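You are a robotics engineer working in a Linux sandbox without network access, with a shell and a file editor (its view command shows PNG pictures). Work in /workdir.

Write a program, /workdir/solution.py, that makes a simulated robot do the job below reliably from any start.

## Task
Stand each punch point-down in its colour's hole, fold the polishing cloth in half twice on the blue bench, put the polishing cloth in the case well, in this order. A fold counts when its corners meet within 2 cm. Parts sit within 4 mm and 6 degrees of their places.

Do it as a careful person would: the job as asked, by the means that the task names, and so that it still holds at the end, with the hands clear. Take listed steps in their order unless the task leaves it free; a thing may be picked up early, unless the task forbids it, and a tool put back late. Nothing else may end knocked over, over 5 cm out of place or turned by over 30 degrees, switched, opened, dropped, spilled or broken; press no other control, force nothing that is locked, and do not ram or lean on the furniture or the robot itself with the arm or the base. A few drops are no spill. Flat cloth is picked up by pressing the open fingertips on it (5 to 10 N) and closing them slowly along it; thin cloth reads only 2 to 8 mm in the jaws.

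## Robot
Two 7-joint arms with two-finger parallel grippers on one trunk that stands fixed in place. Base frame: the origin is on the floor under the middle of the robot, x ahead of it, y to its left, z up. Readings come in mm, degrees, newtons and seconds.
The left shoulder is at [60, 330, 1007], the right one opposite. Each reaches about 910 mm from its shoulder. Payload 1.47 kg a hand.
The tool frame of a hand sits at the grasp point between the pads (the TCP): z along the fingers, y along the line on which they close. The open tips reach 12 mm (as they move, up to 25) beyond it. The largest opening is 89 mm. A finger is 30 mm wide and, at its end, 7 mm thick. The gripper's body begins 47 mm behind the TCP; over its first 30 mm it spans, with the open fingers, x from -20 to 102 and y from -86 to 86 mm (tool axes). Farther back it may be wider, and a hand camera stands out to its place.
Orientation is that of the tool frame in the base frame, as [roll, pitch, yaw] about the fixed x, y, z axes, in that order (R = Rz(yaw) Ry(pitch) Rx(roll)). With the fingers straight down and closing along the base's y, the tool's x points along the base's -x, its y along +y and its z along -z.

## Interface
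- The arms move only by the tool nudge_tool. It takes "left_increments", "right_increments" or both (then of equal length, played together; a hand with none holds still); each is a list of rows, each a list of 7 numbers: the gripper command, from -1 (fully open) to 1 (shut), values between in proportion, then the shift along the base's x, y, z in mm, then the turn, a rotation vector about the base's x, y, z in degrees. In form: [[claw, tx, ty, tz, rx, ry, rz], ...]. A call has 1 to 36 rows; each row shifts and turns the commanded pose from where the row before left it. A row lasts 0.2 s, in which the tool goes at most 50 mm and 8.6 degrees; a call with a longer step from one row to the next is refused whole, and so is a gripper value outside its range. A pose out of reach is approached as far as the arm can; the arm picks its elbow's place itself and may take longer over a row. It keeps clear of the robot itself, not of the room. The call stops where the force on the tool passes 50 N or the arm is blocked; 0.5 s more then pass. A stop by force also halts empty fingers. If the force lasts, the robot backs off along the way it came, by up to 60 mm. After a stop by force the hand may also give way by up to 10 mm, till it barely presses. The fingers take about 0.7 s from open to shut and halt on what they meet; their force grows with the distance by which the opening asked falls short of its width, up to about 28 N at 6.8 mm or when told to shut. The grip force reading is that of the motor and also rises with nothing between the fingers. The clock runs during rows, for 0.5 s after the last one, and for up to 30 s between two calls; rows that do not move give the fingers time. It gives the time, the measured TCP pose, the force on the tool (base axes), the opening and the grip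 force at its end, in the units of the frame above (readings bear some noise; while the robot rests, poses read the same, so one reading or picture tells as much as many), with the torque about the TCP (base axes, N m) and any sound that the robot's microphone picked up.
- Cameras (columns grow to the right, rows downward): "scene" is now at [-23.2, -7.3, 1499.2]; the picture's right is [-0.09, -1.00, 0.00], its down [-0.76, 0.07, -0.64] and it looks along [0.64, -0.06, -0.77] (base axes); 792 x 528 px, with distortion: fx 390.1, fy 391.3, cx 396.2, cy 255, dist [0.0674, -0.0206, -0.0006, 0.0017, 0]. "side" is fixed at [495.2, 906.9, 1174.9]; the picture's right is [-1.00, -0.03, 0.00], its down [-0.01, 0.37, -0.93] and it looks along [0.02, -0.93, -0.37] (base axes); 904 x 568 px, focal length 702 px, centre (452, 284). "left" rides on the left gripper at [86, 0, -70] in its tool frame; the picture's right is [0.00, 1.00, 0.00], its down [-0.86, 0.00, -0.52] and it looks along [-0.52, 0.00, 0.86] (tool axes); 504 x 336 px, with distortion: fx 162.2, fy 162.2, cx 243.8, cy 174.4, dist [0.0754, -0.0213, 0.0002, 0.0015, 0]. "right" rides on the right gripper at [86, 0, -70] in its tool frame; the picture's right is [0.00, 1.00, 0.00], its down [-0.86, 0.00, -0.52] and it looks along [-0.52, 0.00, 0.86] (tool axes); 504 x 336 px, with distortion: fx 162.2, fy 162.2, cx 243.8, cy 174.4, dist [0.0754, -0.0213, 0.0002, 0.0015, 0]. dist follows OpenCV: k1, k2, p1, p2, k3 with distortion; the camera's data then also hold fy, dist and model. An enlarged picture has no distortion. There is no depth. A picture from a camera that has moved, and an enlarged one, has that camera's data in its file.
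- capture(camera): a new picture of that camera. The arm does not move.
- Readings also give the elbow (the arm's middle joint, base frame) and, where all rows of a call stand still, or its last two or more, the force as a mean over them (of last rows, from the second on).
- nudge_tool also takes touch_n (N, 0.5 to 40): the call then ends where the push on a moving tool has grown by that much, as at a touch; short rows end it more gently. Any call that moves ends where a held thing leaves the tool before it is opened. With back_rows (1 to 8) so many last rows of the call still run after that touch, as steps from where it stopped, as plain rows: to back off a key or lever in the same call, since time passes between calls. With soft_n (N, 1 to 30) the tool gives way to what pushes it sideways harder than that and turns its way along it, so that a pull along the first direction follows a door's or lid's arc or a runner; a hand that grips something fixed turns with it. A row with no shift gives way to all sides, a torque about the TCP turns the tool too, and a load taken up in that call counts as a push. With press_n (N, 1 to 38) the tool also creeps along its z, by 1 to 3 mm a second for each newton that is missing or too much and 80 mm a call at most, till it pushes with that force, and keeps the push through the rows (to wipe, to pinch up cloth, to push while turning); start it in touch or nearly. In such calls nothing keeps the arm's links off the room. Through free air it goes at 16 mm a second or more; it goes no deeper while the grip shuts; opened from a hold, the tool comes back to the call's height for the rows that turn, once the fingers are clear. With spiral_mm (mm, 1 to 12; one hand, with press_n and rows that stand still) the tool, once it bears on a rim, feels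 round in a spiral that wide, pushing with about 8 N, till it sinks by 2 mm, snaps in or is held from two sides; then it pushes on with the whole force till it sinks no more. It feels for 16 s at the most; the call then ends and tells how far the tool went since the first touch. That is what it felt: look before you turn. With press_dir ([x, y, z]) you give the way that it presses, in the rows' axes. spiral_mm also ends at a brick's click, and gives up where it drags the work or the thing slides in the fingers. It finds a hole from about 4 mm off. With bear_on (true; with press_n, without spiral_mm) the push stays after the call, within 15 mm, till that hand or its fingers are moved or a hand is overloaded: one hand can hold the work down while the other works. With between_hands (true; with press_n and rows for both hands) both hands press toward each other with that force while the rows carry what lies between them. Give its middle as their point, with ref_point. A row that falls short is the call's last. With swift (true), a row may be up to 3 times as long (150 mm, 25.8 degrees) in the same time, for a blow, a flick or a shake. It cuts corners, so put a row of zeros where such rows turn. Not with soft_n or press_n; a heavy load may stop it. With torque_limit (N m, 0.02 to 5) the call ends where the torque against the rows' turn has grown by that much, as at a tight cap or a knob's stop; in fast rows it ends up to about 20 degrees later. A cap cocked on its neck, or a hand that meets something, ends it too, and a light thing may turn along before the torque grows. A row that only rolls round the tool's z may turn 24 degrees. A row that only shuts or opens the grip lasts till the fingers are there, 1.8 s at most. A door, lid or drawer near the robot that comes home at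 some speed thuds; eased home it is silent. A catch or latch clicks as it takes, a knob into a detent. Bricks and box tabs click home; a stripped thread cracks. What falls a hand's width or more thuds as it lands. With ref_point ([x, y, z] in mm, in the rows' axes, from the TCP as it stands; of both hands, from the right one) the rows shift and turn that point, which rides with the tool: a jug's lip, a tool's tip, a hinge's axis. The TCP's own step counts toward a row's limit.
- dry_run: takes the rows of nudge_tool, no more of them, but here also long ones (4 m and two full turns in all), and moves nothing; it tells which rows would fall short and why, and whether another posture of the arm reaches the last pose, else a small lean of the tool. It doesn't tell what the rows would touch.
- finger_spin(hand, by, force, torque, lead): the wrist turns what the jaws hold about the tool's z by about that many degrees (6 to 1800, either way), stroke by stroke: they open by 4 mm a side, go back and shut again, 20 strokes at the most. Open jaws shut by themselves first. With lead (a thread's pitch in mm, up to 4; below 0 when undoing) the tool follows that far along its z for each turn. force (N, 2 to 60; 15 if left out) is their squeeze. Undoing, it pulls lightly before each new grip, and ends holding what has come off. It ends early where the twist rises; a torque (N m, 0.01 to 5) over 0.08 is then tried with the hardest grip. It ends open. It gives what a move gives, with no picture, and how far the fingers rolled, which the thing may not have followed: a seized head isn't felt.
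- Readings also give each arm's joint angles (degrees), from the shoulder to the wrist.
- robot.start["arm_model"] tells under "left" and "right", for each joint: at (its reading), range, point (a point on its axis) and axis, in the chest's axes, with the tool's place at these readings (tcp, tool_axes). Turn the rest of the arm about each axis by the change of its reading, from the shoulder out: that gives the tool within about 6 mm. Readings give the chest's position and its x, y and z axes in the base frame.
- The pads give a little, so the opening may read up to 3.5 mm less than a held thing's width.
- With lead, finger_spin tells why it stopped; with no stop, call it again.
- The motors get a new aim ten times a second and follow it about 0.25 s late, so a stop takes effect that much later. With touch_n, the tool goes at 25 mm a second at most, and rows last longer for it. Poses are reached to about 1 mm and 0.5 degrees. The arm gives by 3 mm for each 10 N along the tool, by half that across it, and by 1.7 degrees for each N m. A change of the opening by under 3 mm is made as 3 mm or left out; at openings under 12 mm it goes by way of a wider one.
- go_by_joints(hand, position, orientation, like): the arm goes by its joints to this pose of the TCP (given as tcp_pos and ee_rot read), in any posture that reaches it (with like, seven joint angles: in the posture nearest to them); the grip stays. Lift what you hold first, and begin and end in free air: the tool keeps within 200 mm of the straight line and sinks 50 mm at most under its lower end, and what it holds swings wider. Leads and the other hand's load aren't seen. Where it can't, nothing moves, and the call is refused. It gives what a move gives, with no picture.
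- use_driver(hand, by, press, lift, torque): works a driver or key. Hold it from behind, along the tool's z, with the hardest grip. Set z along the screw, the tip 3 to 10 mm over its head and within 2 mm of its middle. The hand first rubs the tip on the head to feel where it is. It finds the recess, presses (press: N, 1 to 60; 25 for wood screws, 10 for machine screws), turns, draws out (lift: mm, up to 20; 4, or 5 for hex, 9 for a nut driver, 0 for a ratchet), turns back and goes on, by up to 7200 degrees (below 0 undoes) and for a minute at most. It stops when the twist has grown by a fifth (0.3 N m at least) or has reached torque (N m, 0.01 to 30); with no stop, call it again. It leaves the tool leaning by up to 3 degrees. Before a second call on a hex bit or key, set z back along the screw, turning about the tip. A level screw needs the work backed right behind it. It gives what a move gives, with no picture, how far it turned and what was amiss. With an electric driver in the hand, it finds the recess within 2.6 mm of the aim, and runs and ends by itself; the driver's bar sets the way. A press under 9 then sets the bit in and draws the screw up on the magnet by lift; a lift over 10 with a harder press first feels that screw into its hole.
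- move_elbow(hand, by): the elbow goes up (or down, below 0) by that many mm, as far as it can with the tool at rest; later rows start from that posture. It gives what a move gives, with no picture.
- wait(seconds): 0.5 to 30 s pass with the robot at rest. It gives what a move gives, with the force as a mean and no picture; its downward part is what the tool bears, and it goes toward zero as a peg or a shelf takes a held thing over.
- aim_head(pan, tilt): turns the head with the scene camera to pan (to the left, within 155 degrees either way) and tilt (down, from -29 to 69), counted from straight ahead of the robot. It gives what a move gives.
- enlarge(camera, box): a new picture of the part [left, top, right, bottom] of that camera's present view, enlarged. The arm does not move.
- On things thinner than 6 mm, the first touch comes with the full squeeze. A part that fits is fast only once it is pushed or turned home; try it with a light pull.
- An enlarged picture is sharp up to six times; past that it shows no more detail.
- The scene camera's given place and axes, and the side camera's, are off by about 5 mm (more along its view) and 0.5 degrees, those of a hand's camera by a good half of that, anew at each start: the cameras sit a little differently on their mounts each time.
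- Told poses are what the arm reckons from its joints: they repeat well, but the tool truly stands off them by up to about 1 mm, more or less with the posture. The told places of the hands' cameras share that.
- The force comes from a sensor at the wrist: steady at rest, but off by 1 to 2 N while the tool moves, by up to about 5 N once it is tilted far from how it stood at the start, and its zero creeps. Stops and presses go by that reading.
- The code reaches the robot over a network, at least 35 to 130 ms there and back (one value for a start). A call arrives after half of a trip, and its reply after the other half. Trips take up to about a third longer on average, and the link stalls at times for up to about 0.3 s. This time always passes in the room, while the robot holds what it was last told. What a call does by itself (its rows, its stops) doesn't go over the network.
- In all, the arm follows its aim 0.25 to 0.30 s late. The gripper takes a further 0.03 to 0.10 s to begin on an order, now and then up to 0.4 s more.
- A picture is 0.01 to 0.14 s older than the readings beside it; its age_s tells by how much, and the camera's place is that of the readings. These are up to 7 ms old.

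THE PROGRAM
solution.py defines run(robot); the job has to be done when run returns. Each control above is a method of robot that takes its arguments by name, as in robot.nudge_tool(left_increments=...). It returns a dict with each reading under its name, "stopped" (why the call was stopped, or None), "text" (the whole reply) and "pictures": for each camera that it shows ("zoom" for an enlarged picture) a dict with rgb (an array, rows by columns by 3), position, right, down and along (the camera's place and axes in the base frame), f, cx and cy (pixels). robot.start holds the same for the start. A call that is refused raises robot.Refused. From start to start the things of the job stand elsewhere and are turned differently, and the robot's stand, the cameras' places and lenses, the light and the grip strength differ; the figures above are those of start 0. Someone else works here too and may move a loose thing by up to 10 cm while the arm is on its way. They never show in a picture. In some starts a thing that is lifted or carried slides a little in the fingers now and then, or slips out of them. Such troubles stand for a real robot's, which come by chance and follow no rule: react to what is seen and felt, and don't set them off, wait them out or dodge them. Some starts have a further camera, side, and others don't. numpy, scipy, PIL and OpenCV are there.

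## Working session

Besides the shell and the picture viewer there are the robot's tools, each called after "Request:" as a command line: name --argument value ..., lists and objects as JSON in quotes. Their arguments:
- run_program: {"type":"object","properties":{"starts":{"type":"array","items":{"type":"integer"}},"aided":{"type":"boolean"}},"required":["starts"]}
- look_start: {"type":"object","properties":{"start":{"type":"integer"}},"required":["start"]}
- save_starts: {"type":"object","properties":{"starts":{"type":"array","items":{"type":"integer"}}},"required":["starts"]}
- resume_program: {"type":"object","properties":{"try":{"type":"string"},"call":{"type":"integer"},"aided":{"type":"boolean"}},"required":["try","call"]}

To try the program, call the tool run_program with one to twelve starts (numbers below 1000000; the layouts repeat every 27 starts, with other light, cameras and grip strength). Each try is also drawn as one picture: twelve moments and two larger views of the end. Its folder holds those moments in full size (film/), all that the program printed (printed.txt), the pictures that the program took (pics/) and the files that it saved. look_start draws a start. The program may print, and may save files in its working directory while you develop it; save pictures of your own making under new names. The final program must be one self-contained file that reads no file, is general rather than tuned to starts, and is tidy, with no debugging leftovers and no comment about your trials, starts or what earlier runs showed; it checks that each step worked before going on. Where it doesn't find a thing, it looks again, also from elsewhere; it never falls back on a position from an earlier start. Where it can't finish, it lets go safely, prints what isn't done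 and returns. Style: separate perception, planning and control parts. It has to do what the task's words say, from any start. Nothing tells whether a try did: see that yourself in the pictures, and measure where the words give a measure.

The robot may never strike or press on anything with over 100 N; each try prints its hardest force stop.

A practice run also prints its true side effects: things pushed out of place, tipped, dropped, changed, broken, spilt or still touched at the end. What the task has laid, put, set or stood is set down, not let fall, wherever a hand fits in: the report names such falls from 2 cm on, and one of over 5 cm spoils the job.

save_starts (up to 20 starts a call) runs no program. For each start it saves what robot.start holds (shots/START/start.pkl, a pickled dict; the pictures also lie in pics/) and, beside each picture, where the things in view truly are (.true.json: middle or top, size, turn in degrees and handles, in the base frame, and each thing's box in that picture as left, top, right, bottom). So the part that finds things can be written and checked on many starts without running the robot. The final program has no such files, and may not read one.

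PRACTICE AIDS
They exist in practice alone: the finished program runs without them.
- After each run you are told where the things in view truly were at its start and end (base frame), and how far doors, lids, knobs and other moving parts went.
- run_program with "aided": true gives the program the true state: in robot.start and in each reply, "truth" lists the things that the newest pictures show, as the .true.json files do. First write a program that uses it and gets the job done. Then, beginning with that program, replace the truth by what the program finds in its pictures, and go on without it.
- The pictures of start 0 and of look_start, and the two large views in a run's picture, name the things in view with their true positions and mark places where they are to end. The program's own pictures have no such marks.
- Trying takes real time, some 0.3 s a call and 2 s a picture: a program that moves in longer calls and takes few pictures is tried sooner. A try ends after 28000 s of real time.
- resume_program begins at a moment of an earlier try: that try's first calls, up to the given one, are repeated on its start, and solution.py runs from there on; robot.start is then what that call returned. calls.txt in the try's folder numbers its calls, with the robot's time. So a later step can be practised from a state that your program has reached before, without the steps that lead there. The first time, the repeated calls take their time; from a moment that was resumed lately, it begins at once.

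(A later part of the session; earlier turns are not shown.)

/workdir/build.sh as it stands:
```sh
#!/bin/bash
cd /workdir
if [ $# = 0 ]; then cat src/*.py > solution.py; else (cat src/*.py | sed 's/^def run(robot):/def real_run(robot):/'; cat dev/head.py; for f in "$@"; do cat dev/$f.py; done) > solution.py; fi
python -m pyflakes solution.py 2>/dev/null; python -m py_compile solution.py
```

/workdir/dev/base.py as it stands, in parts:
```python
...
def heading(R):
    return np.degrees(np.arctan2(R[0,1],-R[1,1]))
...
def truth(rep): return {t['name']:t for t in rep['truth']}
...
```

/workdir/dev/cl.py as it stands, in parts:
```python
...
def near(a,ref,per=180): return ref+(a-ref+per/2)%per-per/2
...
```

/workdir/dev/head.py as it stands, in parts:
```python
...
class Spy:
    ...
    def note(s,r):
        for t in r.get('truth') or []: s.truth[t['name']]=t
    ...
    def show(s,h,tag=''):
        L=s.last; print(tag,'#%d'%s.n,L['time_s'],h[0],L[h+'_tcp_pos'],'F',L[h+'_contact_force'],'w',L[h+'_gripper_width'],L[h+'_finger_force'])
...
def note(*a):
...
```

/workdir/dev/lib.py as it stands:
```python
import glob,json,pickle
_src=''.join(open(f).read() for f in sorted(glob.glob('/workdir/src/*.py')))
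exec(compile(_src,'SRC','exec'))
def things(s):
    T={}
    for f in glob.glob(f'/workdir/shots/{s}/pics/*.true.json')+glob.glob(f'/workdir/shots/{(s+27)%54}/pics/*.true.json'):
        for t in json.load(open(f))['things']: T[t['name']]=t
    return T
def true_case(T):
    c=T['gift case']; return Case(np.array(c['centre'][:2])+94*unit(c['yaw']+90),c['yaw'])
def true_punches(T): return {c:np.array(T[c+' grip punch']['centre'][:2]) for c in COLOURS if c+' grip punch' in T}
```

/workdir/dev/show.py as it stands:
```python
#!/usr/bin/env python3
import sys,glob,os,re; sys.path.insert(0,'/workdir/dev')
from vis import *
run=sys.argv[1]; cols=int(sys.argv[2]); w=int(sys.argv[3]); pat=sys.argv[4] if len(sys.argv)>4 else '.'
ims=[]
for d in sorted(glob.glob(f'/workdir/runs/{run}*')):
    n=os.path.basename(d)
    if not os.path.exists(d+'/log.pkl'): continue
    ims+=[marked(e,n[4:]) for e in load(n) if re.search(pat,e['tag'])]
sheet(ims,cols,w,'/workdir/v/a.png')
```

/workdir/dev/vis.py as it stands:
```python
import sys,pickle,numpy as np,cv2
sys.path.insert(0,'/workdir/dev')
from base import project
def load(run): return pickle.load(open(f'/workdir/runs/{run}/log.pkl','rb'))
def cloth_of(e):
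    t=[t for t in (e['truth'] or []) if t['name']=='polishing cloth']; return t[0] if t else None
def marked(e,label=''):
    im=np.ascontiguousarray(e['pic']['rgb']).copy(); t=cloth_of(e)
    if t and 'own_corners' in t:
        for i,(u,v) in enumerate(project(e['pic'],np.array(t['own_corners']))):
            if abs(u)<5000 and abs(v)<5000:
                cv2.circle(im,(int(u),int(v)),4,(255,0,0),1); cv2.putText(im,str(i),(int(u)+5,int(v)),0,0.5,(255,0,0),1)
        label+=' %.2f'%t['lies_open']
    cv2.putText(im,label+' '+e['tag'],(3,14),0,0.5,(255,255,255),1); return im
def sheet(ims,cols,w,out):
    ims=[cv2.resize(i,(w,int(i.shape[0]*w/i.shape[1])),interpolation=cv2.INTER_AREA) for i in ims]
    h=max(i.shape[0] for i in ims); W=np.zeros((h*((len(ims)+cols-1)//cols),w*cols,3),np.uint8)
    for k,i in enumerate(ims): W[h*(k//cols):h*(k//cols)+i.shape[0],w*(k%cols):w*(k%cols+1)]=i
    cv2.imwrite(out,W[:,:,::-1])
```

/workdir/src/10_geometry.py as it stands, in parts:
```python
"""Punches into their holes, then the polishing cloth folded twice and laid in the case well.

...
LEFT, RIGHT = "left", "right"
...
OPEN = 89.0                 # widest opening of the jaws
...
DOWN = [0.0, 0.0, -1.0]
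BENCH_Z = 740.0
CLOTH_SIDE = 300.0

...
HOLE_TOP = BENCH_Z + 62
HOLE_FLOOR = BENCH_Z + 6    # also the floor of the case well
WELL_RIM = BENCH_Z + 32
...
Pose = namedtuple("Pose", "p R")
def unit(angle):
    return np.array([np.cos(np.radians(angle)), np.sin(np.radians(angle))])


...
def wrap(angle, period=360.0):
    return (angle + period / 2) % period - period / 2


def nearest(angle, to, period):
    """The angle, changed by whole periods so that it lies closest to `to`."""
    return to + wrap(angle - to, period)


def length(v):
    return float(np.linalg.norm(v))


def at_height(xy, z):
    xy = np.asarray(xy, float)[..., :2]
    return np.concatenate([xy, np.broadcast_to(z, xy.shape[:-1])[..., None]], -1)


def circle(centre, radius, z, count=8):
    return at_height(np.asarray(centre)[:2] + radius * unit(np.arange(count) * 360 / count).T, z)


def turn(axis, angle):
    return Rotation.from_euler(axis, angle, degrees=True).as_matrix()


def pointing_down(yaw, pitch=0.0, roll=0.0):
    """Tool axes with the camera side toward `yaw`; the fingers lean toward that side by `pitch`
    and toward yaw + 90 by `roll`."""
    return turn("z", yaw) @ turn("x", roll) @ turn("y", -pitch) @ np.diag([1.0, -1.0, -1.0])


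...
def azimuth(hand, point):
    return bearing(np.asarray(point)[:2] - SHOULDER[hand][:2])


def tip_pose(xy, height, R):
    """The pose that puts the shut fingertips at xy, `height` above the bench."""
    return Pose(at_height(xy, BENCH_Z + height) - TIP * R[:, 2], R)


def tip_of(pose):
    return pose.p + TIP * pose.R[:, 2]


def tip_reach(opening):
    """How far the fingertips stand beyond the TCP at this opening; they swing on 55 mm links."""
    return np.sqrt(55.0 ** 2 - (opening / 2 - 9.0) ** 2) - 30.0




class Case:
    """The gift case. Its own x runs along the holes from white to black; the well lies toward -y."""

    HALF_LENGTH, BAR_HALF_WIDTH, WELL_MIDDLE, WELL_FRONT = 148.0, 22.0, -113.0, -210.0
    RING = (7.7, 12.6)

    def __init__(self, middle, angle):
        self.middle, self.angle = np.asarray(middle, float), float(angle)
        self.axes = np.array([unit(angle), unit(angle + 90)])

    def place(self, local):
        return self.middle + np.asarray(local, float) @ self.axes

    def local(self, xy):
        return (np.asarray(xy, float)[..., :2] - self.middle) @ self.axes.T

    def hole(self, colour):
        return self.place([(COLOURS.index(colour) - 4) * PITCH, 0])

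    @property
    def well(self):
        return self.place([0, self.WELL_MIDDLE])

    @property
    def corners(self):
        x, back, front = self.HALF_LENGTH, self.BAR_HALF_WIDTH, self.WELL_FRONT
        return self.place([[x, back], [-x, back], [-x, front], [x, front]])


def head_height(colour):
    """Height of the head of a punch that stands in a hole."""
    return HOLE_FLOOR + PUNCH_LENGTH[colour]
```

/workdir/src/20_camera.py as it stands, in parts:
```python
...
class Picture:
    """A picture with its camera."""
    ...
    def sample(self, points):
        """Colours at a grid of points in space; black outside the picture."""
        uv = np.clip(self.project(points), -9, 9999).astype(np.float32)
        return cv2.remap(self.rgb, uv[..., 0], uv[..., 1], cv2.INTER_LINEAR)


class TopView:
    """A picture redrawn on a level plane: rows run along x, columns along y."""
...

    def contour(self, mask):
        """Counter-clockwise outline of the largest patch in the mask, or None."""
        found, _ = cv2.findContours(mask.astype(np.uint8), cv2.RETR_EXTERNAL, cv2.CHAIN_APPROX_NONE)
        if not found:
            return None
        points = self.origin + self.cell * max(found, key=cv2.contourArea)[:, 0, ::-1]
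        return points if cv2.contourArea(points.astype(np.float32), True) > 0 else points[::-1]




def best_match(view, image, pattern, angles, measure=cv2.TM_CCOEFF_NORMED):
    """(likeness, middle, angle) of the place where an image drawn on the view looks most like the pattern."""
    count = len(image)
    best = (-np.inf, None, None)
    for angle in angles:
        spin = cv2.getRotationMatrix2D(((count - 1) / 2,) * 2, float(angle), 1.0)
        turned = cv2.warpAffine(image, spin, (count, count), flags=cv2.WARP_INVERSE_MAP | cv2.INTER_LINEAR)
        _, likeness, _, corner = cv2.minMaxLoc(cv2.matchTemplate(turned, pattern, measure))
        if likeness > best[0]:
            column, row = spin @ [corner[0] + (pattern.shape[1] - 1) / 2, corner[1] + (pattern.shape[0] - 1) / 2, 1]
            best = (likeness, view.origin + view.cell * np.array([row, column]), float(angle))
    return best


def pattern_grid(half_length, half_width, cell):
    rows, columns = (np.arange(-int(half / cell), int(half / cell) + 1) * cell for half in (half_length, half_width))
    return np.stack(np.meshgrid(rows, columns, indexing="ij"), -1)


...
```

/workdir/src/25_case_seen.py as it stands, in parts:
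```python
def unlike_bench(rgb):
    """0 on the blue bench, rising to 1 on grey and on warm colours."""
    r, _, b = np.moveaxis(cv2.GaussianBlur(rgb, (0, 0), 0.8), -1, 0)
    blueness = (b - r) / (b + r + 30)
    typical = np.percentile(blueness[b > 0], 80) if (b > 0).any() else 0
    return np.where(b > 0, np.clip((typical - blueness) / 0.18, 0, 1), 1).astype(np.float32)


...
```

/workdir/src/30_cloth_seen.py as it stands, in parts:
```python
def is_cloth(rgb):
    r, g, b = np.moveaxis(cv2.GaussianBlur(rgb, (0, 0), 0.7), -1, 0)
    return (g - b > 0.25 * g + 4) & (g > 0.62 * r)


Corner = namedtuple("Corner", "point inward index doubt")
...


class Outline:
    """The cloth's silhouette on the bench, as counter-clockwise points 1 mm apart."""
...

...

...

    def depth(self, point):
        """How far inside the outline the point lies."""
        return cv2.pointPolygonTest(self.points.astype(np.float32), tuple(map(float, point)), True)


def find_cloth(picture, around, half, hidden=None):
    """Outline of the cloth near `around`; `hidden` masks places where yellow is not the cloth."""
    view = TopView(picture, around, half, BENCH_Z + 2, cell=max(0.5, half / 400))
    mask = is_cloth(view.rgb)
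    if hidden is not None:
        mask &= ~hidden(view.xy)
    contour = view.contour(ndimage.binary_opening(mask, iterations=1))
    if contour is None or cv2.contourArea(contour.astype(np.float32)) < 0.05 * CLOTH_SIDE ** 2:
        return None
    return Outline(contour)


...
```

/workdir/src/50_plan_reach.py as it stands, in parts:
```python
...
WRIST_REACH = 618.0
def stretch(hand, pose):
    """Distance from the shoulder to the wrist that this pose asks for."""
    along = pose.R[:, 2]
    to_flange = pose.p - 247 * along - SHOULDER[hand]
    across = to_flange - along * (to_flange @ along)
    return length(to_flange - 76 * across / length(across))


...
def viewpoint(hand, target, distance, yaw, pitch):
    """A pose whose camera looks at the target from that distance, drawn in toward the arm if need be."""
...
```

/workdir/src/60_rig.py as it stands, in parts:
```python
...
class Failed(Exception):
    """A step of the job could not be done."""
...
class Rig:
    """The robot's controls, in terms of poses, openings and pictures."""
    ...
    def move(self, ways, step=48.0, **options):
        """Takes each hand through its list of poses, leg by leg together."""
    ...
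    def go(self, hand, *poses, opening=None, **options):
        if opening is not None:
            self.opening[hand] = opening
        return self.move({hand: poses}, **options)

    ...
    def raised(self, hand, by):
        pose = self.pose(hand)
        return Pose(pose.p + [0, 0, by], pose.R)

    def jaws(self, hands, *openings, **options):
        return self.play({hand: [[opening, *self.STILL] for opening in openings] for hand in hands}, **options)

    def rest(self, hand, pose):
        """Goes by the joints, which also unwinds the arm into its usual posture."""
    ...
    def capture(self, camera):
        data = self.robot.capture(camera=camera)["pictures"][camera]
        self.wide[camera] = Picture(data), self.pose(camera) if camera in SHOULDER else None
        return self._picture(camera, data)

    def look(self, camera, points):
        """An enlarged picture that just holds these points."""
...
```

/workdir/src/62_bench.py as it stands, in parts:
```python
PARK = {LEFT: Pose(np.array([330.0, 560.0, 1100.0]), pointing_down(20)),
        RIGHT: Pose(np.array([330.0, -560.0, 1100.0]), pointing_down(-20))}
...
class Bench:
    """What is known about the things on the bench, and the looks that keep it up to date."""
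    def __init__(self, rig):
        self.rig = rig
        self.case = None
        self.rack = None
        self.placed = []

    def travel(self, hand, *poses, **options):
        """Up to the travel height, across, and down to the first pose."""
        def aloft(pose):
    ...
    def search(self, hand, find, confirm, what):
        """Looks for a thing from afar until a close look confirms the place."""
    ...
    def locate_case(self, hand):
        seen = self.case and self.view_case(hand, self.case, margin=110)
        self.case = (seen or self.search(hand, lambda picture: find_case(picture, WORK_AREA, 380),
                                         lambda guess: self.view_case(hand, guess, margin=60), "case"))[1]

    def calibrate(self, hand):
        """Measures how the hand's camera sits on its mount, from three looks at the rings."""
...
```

```bash
cd /workdir; python - <<'E'
import re
p='src/30_cloth_seen.py'; s=open(p).read()
s=s.replace('''    def depth(self, point):''','''    def box(self, facing=0.0):
        """The smallest rectangle round the outline, its own x as near to `facing` as can be."""
        centre, size, angle = cv2.minAreaRect(self.points.astype(np.float32))
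        quarters = round((facing - angle) / 90)
        return Box(np.array(centre), angle + 90 * quarters, np.roll(size, quarters))

    def extreme(self, direction):
        return self.points[np.argmax(self.points @ unit(direction))]

    def depth(self, point):''')
s=s.replace('''Corner = namedtuple("Corner", "point inward index doubt")
''','''Corner = namedtuple("Corner", "point inward index doubt")
Box = namedtuple("Box", "centre angle size")
''')
s=s.rstrip('\n')+'''


def find_bench_edge(picture, around, half):
    """The x of the bench's near edge."""
    view = TopView(picture, around, half, BENCH_Z, cell=half / 150)
    seen = view.rgb.sum(-1) > 0
    blue = ((unlike_bench(view.rgb) < 0.5) & seen).sum(1) / np.maximum(seen.sum(1), 1)
    rise = ndimage.gaussian_filter1d(blue, 3, order=1)
    return float(view.xy[np.argmax(rise), 0, 0]) if blue.max() - blue.min() > 0.4 else None
'''
open(p,'w').write(s)
E
cat > src/54_plan_cloth.py <<'E'


def leaning(hand, xy, height, yaw):
    """Shut fingertips at xy, leaning away from the shoulder no more than the reach demands."""
    away = azimuth(hand, xy)
    for lean in range(60):
        pose = tip_pose(xy, height, pointing_down(away, lean) @ turn("z", away - yaw))
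        if stretch(hand, pose) < WRIST_REACH - 8:
            break
    return pose


def pitched(hand, xy, height, yaw):
    """Like `leaning`, but with both fingertips level."""
    sign = 1 if abs(wrap(yaw - azimuth(hand, xy))) < 90 else -1
    for pitch in range(60):
        pose = tip_pose(xy, height, pointing_down(yaw, sign * pitch))
        if stretch(hand, pose) < WRIST_REACH - 8:
            break
    return pose


def tip_height(pose, opening):
    """How far the lowest point of the fingers stands above the bench."""
    corners = np.array([[x, side * (opening / 2 + 5), tip_reach(opening)] for x in (-11, 11) for side in (-1, 1)])
    return float((pose.p + corners @ pose.R.T)[:, 2].min() - BENCH_Z)


def with_tips_at(pose, opening, height):
    return Pose(pose.p + [0, 0, height - tip_height(pose, opening)], pose.R)


def edgewise(hand, heading, lean):
    """Tool axes for taking a level sheet by its faces: the fingers lean toward `heading` and the
    jaws close in the upright plane of that heading."""
    side = 1 if hand == LEFT else -1
    return pointing_down(heading + side * 90, 0, -side * lean)
E
cat > src/72_handling.py <<'E'


class Handling:
    """The ways in which the hands take hold of cloth."""

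    def __init__(self, rig):
        self.rig = rig

    def press(self, poses, force, opening=0.0):
        """Sets the fingertips down on the cloth."""
        rig = self.rig
        rig.opening.update(dict.fromkeys(poses, opening))
        rig.move({hand: [with_tips_at(pose, opening, height) for height in (60, 12, 2)]
                  for hand, pose in poses.items()})
        rig.jaws(poses, *[opening] * 3, press_n=force, press_dir=DOWN)

    def slide(self, ways, force):
        """Draws the pressing fingertips along the bench."""
        rig = self.rig
        level = {hand: tip_height(rig.pose(hand), rig.opening[hand]) for hand in ways}
        rig.move({hand: [with_tips_at(pose, rig.opening[hand], level[hand]) for pose in way]
                  for hand, way in ways.items()}, step=30, press_n=force, press_dir=DOWN)

    def lift(self, hands, by=60.0):
        self.rig.move({hand: [self.rig.raised(hand, by)] for hand in hands})

    def shove(self, start, goal, yaw, by, opening=80.0):
        """Slides and turns flat cloth as a whole, under two fingertips of the left hand."""
        yaw = nearest(yaw + by / 2, azimuth(LEFT, (start + goal) / 2), 180) - by / 2
        self.press({LEFT: pitched(LEFT, start, 0, yaw)}, 5, opening)
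        self.slide({LEFT: [pitched(LEFT, start + share * (goal - start), 0, yaw + share * by)
                           for share in (0.25, 0.5, 0.75, 1.0)]}, 5)
        self.lift([LEFT])

    def grip_edge(self, hand, xy, heading):
        """Takes cloth that juts over the bench's edge by its faces; the fingertips meet at xy."""
        rig, R = self.rig, edgewise(hand, heading, 45)
        rig.go(hand, *[tip_pose(xy - back * unit(heading), height, R) for back, height in ((50, 110), (50, 8), (0, 5))],
               opening=80.0)
        rig.jaws([hand], 65, 50, 35, 20, 8, 0)
E
cat > dev/ch.py <<'E'
def truth_cloth(S,tag,zoom=True,rig=None):
    if rig is not None:
        S.tag=tag; c=np.array(S.truth['polishing cloth']['centre'],float) if 'polishing cloth' in S.truth else np.array([550,350,740.])
        h=tip_of(rig.pose(LEFT)); 
        rig.look('scene',np.r_[circle(c,170,BENCH_Z),circle(h,60,h[2])]); S.tag=''
    t=S.truth.get('polishing cloth')
    if not t: return
    K=np.array(t['own_corners']); d=lambda i,j:round(length(K[i]-K[j]))
    print('#%d %.0f'%(S.n,S.last['time_s']),tag,K.round().astype(int).tolist(),'open',t['lies_open'],'top',t['top_z'],'d',[d(0,1),d(1,2),d(2,3),d(3,0),d(0,2),d(1,3)])
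def see(S,rig,c,tag,r=230):
    rig.go(LEFT,viewpoint(LEFT,at_height(c,BENCH_Z),430,azimuth(LEFT,c)*0.5,15),opening=OPEN)
    S.tag=tag; pic=rig.look(LEFT,circle(c,r,BENCH_Z)); S.tag=''
    o=find_cloth(pic,c,r+40); truth_cloth(S,tag); return o,pic
E
cat > dev/f1.py <<'E'
def trial(S):
    rig=Rig(S); H=Handling(rig); xe=400.
    o,pic=see(S,rig,np.array([540,320.]),'fold1'); print('edge',find_bench_edge(pic,[400,320],100))
    b=o.box(0); note('box',*b); u,v=unit(b.angle),unit(b.angle+90)
    for k in(-90,90):
        H.press({LEFT:pitched(LEFT,b.centre+u*(b.size[0]/2-12)+v*k,0,b.angle)},20,80); H.lift([LEFT],40)
    o,pic=see(S,rig,b.centre,'ironed'); b=o.box(0); note('box',*b)
    goal=np.array([xe-32+b.size[1]/2,600])
    H.shove(b.centre,goal,b.angle,90-b.angle)
    o,pic=see(S,rig,goal,'lane'); b=o.box(0); note('box',*b); print('edge',find_bench_edge(pic,[400,600],100))
    u=unit(b.angle); near=b.centre-u*b.size[0]/2; far=b.centre+u*b.size[0]/2
    g=near+u*(xe-10-near[0]); depth=length(g-near)
    H.grip_edge(LEFT,g,b.angle); S.show(LEFT,'grip'); truth_cloth(S,'grip',rig=rig)
    P=lambda s,z,lean: leaning(LEFT,g,0,0) and tip_pose(g+u*s,z,edgewise(LEFT,b.angle,lean))
    rig.go(LEFT,P(5,40,35),P(40,100,15),P(100,125,0),step=25); truth_cloth(S,'up',rig=rig)
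    rig.go(LEFT,P(170,100,-8),P(225,50,-10),step=25); truth_cloth(S,'over',rig=rig); S.show(LEFT)
    S.tag='overh'; rig.look(LEFT,circle(far,110,BENCH_Z+20))
    K=np.array(S.truth['polishing cloth']['own_corners']); end=(K[K[:,2]<748][:,:2].mean(0)-g)@u; print('end',end,depth)
    rig.go(LEFT,P(end-depth-2,14,-10),step=20); truth_cloth(S,'down',rig=rig); S.show(LEFT)
    rig.jaws([LEFT],20,40,60); H.lift([LEFT],70)
    o,pic=see(S,rig,far-u*70,'fold2',150); note('box',*o.box(0))
E
./build.sh ch f1
```

```text
(no output)
```

Request:
resume_program --try "015_start16" --call 36 --aided true

```text
start 16: the program ran to its end; ended at 119 s after 32 calls; force stops 0; side effects: none; picture: runs/025_start16/film.png
truly, at the start (base frame, mm): gift case middle [697.0, -49.0, 771.0], turned -169.0 degrees; white grip punch middle [671.0, -369.0, 802.0], turned -89.0 degrees; yellow grip punch middle [547.0, -372.0, 804.0], turned -89.0 degrees; orange grip punch middle [733.0, -367.0, 806.0], turned -89.0 degrees; red grip punch middle [609.0, -370.0, 808.0], turned -89.0 degrees; pink grip punch middle [764.0, -366.0, 810.0], turned -89.0 degrees; purple grip punch middle [517.0, -372.0, 812.0], turned -89.0 degrees; blue grip punch middle [641.0, -369.0, 814.0], turned -89.0 degrees; green grip punch middle [702.0, -368.0, 816.0], turned -89.0 degrees; black grip punch middle [579.0, -371.0, 818.0], turned -89.0 degrees; polishing cloth middle [531.0, 209.0, 756.0], its own corners [[541.0, 264.0, 741.0], [602.0, 203.0, 773.0], [623.0, 123.0, 741.0], [427.0, 215.0, 741.0]], 37% lying open; blue bench top [805.0, 50.0, 740.0], turned -90.0 degrees; case well top [693.0, -31.0, 746.0], turned -169.0 degrees
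truly, at the end (base frame, mm): gift case middle [697.0, -49.0, 771.0], turned -169.0 degrees; white grip punch middle [671.0, -369.0, 802.0], turned -89.0 degrees; yellow grip punch middle [547.0, -372.0, 804.0], turned -89.0 degrees; orange grip punch middle [733.0, -367.0, 806.0], turned -89.0 degrees; red grip punch middle [609.0, -370.0, 808.0], turned -89.0 degrees; pink grip punch middle [764.0, -366.0, 810.0], turned -89.0 degrees; purple grip punch middle [517.0, -372.0, 812.0], turned -89.0 degrees; blue grip punch middle [641.0, -369.0, 814.0], turned -89.0 degrees; green grip punch middle [702.0, -368.0, 816.0], turned -89.0 degrees; black grip punch middle [579.0, -371.0, 818.0], turned -89.0 degrees; polishing cloth middle [588.0, 601.0, 744.0], its own corners [[663.0, 529.0, 743.0], [654.0, 531.0, 744.0], [648.0, 531.0, 746.0], [661.0, 533.0, 741.0]], 27% lying open; blue bench top [805.0, 50.0, 740.0], turned -90.0 degrees; case well top [693.0, -31.0, 746.0], turned -169.0 degrees
#3 73 fold1 [[456, 184, 742], [508, 476, 743], [513, 473, 741], [464, 184, 741]] open 0.51 top 758.0 d [297, 6, 293, 8, 295, 295]
edge 375.0
#3 73 box [547.2, 319.3] -9.9 [149.4, 304.5]
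STOPPED 6 77.6 stopped in row 1 (left hand): the held thing left the tool; the commanded pose is now the measured one
STOPPED 9 81.5 stopped in row 1 (left hand): the held thing left the tool; the commanded pose is now the measured one
#11 84 ironed [[461, 185, 743], [515, 473, 743], [516, 472, 741], [465, 185, 741]] open 0.52 top 746.0 d [293, 2, 291, 4, 292, 292]
#11 84 box [554.9, 317.5] -10.3 [152.1, 298.1]
#17 94 lane [[663, 529, 743], [372, 529, 743], [373, 531, 741], [661, 532, 741]] open 0.51 top 746.0 d [291, 3, 288, 4, 290, 289]
#17 94 box [509.7, 602.3] 0.0 [298.8, 149.8]
edge 373.6666666666667
grip #19 107.2 l [365.0, 602.3, 759.6] F [-10.1, -0.5, 0.2] w 3.5 10.8
#21 107 grip [[663, 530, 743], [368, 530, 747], [370, 532, 743], [661, 533, 741]] open 0.52 top 756.0 d [295, 5, 291, 4, 293, 293]
#23 110 up [[663, 529, 743], [540, 554, 867], [496, 532, 879], [661, 533, 741]] open 0.31 top 886.0 d [176, 51, 215, 5, 215, 176]
#25 113 over [[663, 529, 743], [642, 536, 784], [623, 531, 797], [661, 533, 741]] open 0.27 top 806.0 d [47, 24, 68, 5, 67, 47]
 #25 112.6 l [620.3, 600.6, 814.1] F [0.3, 0.1, -0.3] w 2.7 9.8
end 271.9653335256743 29.684522142760954
#28 114 down [[663, 530, 743], [651, 534, 757], [641, 533, 764], [661, 533, 741]] open 0.27 top 770.0 d [19, 12, 30, 4, 31, 19]
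 #28 113.8 l [634.4, 602.8, 778.8] F [0.3, 0.1, -0.1] w 2.7 10.0
#32 119 fold2 [[663, 529, 743], [654, 531, 744], [648, 531, 746], [661, 533, 741]] open 0.27 top 758.0 d [9, 6, 14, 5, 15, 8]
#32 119 box [582.7, 601.1] 0.0 [150.4, 154.0]
sim 119.2 real 150 calls 32
```

```bash
cd /workdir; python dev/show.py 025 5 380
```

```text
(no output)
```

View /workdir/v/a.png

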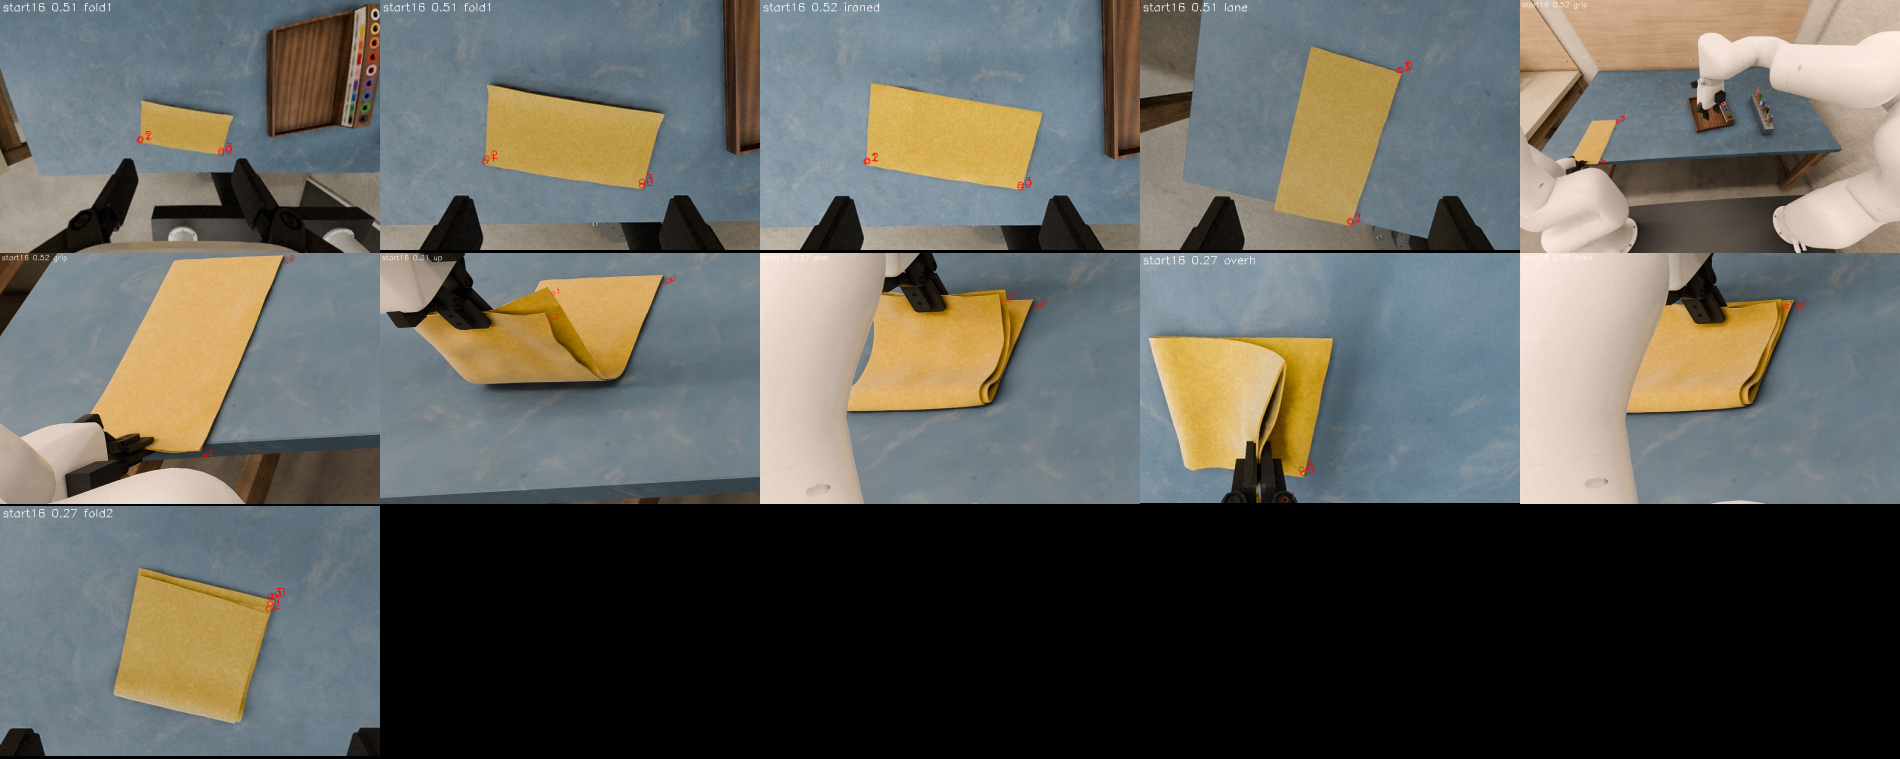

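```bash
cd /workdir; cat > /tmp/c.py <<'E'
exec(open('/workdir/dev/lib.py').read())
print({k:v for k,v in things(16)['blue bench'].items()})
rows=[]
for s in range(40):
    st=pickle.load(open(f'/workdir/shots/{s}/start.pkl','rb')); T=things(s); c=true_case(T); xe=T['blue bench']['top'][0]-405
    out=[]
    for cam in('scene','left'):
        P=Picture(st['pictures'][cam])
        g=at_height(c.well+pattern_grid(100,60,3)@c.axes,HOLE_FLOOR); w=cv2.GaussianBlur(P.sample(g),(0,0),.7).reshape(-1,3); w=w[(w[:,0]>1.25*w[:,2])&(w[:,0]>25)]
        v=TopView(P,T['polishing cloth']['centre'],90,756,2.0); m=ndimage.binary_erosion(is_cloth(v.rgb),iterations=3); k=cv2.GaussianBlur(v.rgb,(0,0),.7)[m]
        f=lambda a,q:'%.2f/%.2f'%(np.percentile(a[:,1]/(a[:,0]+1),q),np.percentile((a[:,1]-a[:,2])/(a[:,1]+1),q)) if len(a)>200 else '    -    '
        out+=[f(w,97),f(k,3)]
    if s%3==0: print(s,*out,'edge',find_bench_edge(Picture(st['pictures']['scene']),[350,100],220)-xe)
    rows.append(out)
for j in range(4):
    a=np.array([[float(x) for x in r[j].split('/')] for r in rows if '/' in r[j]]); print(j,len(a),a.min(0),np.median(a,0),a.max(0))
E
python /tmp/c.py
```

```text
{'name': 'blue bench', 'top': [805.0, 50.0, 740.0], 'size': [1560.0, 810.0], 'yaw': -90.0}
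0 0.66/0.49 0.73/0.37 0.66/0.47 0.71/0.36 edge -44.73333333333335
3 0.66/0.46 0.72/0.38 0.68/0.46 0.70/0.41 edge -39.0
6 0.67/0.46 0.72/0.34 0.67/0.46 0.71/0.35 edge -34.4666666666667
9 0.73/0.53 0.71/0.37 0.73/0.46 0.68/0.38 edge -36.06666666666666
12 0.68/0.46 0.72/0.39 0.74/0.44 0.76/0.40 edge -37.5333333333333
15 0.69/0.43 0.71/0.37 0.69/0.39 0.70/0.38 edge -34.4666666666667
18 0.67/0.46 0.71/0.35 0.70/0.39 0.74/0.35 edge -41.80000000000001
21 0.67/0.42 0.71/0.39 0.70/0.40 0.71/0.41 edge -37.39999999999998
24 0.66/0.48 0.69/0.44 0.68/0.40 0.70/0.43 edge -31.533333333333303
27 0.69/0.45 0.73/0.40 0.67/0.42 0.70/0.41 edge -37.39999999999998
30 0.75/0.53 0.73/0.38 0.76/0.45 0.75/0.38 edge -22.866666666666674
33 0.67/0.47 0.72/0.34 0.65/0.47 0.71/0.37 edge -34.4666666666667
36 0.68/0.47 0.72/0.38 0.74/0.45 0.69/0.38 edge -41.93333333333334
39 0.73/0.54 0.75/0.38 0.68/0.52 0.71/0.40 edge -31.66666666666663
0 40 [0.63 0.34] [0.67 0.46] [0.75 0.54]
1 40 [0.66 0.34] [0.72 0.38] [0.79 0.44]
2 40 [0.64 0.33] [0.69  0.455] [0.85 0.63]
3 40 [0.67 0.34] [0.71 0.39] [0.77 0.47]
```

```bash
cd /workdir; python - <<'E'
p='src/30_cloth_seen.py'; s=open(p).read()
a=s.index('def find_cloth('); b=s.index('def find_bench_edge')
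s=s[:a]+'''def find_cloth(picture, around, half, case):
    """Outline of the cloth on the bench near `around`. What the case covers is left out."""
    view = TopView(picture, around, half, BENCH_Z + 2, cell=max(0.5, half / 400))
    solid = np.r_[at_height(case.corners, BENCH_Z + 2), at_height(case.corners, WELL_RIM),
                  at_height(case.bar, HOLE_TOP)]
    drop = (solid[:, 2:] - BENCH_Z - 2) / (picture.position[2] - solid[:, 2:])
    shadow = solid[:, :2] + drop * (solid[:, :2] - picture.position[:2])
    covered = ndimage.binary_dilation(view.inside(shadow), iterations=int(5 / view.cell))
    contour = view.contour(ndimage.binary_opening(is_cloth(view.rgb) & ~covered, iterations=2))
    if contour is None or cv2.contourArea(contour.astype(np.float32)) < 0.06 * CLOTH_SIDE ** 2:
        return None
    return Outline(contour)


'''+s[b:]
open(p,'w').write(s)
p='src/20_camera.py'; s=open(p).read()
s=s.replace('''    def contour(self, mask):''','''    def inside(self, points):
        """Mask of the convex patch that the points span."""
        cells = np.int32(np.round((points - self.origin) / self.cell))[:, ::-1]
        return cv2.fillConvexPoly(np.zeros(self.rgb.shape[:2], np.uint8), cv2.convexHull(cells.copy()), 1) > 0

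    def contour(self, mask):''').replace('\n\n\n\n\ndef best_match','\n\n\ndef best_match')
open(p,'w').write(s)
p='src/10_geometry.py'; s=open(p).read()
s=s.replace('''        return self.place([[x, back], [-x, back], [-x, front], [x, front]])
''','''        return self.place([[x, back], [-x, back], [-x, front], [x, front]])

    @property
    def bar(self):
        """Corners of the raised bar that has the holes."""
        return self.place(list(product((-self.HALF_LENGTH, self.HALF_LENGTH), (-self.BAR_HALF_WIDTH, self.BAR_HALF_WIDTH))))

    @property
    def left_end(self):
        return float(self.corners[:, 1].max())
''').replace('\n\n\n\n\nclass Case','\n\n\nclass Case').replace('CLOTH_SIDE = 300.0','CLOTH_SIDE = 295.0')
open(p,'w').write(s)
p='src/62_bench.py'; s=open(p).read()
s=s.replace('''        self.placed = []
''','''        self.placed = []
        self.edge = None
        self.cloth = None
''')
s=s.rstrip('\n')+'''

    def look_down(self, xy, radius):
        """A picture of the bench round xy from the left hand, taken from straight above."""
        pose = viewpoint(LEFT, at_height(np.asarray(xy) - [115, 0], BENCH_Z), 450, 0, 15)
        self.travel(LEFT, pose, opening=OPEN)
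        return self.rig.look(LEFT, circle(xy, radius, BENCH_Z))

    def locate_edge(self):
        y = self.case.left_end + 300
        guess = find_bench_edge(self.rig.capture("scene"), [350, y - 300], 220)
        for x in ([] if guess is None else [guess + 20]) + [300, 450]:
            self.edge = find_bench_edge(self.look_down([x + 60, y], 170), [x, y], 100)
            if self.edge is not None:
                return
        raise Failed("the bench's edge is nowhere to be seen")

    def view_cloth(self, around, radius=250.0):
        """The cloth's outline from above, or None; looks again if it lies off the middle of the picture."""
        for _ in range(3):
            cloth = find_cloth(self.look_down(around, radius), around, radius + 60, self.case)
            if cloth is None or np.abs(cloth.points - around).max() < radius - 5:
                break
            around, radius = cloth.centre, 250.0
        return cloth

    def locate_cloth(self, around=None, radius=250.0):
        seen = None if around is None else self.view_cloth(np.asarray(around, float), radius)
        self.cloth = seen or self.search(LEFT, lambda picture: find_cloth(picture, [620, 300], 560, self.case),
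                                         lambda guess: self.view_cloth(guess.centre), "cloth")
        return self.cloth
'''
open(p,'w').write(s)
p='src/72_handling.py'; s=open(p).read()
s=s.replace('''        self.rig.move({hand: [self.rig.raised(hand, by)] for hand in hands})
''','''        ways = {hand: [self.rig.raised(hand, by)] for hand in hands}
        for _ in range(3):
            if not self.rig.move(ways):
                break
''')
open(p,'w').write(s)
E
cat > dev/ch.py <<'E'
def truth_cloth(S,tag,rig=None,h=LEFT):
    if rig is not None:
        S.tag=tag; c=np.array(S.truth['polishing cloth']['centre'],float) if 'polishing cloth' in S.truth else np.array([550,350,740.])
        h=tip_of(rig.pose(h)); rig.look('scene',np.r_[circle(c,170,BENCH_Z),circle(h,120,h[2])]); S.tag=''
    t=S.truth.get('polishing cloth')
    if not t: return
    K=np.array(t['own_corners']); d=lambda i,j:round(length(K[i]-K[j]))
    print('#%d %.0f'%(S.n,S.last['time_s']),tag,' '.join('%d,%d,%d'%(k[0],k[1],k[2]-740) for k in K),'open',t['lies_open'],'top',t['top_z']-740,'d',[d(0,1),d(1,2),d(2,3),d(3,0),d(0,2),d(1,3)])
def setup(S,calib=True):
    rig=Rig(S); b=Bench(rig); rig.rest(RIGHT,PARK[RIGHT]); b.locate_case(LEFT)
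    if calib: b.calibrate(LEFT)
    b.locate_edge(); T=S.truth
    if 'gift case' in T: note('case err',b.case.middle-true_case(T).middle,'edge',b.edge,T['blue bench']['top'][0]-b.edge)
    return rig,b,Handling(rig)
def see(S,b,c,tag,r=250):
    S.tag=tag; o=b.locate_cloth(c,r); S.tag=''; truth_cloth(S,tag); K=np.array(S.truth['polishing cloth']['own_corners'])[:,:2] if 'polishing cloth' in S.truth else np.zeros((1,2))
    print('    area %.3f'%(o.area/CLOTH_SIDE**2),'box',o.box().size.round(),'corners',' '.join('%d@%.0f:%.0f'%(np.argmin(np.linalg.norm(K-k.point,axis=1)),np.linalg.norm(K-k.point,axis=1).min(),k.doubt) for k in o.corners))
    return o
E
cat > dev/f2.py <<'E'
def trial(S):
    rig,b,H=setup(S); xe=b.edge; lane=max(b.case.left_end+250,480)
    o=see(S,b,None,'start'); used=None
    for n in range(3):
        ks=[k for k in o.corners if used is None or length(k.point-used)>90]
        k=min(ks,key=lambda k:k.doubt); p=k.point+26*unit(k.inward); by=(180-k.inward+100)%360-100
        by=wrap(180-k.inward) if abs(wrap(180-k.inward))<130 else (180-k.inward)%360
        q=np.array([xe+14,lane]); yaw=azimuth(LEFT,q)-by/2; note('pin',p,k.inward,by)
        H.press({LEFT:leaning(LEFT,p,0,yaw)},6)
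        H.slide({LEFT:[leaning(LEFT,p+(q-p)*s,0,yaw+by*s) for s in(.25,.5,.75,1)]},6); S.show(LEFT); truth_cloth(S,'edge',rig)
        H.slide({LEFT:[leaning(LEFT,q+[0,y],0,yaw+by) for y in(110,-40,0)]},6); truth_cloth(S,'hang',rig)
        H.slide({LEFT:[leaning(LEFT,q+[x,0],0,yaw+by) for x in(100,200,300,370)]},6); H.lift([LEFT]); used=q+[396,0]
        o=see(S,b,q+[190,0],'hung%d'%n)
E
./build.sh ch f2
```

```text
(no output)
```

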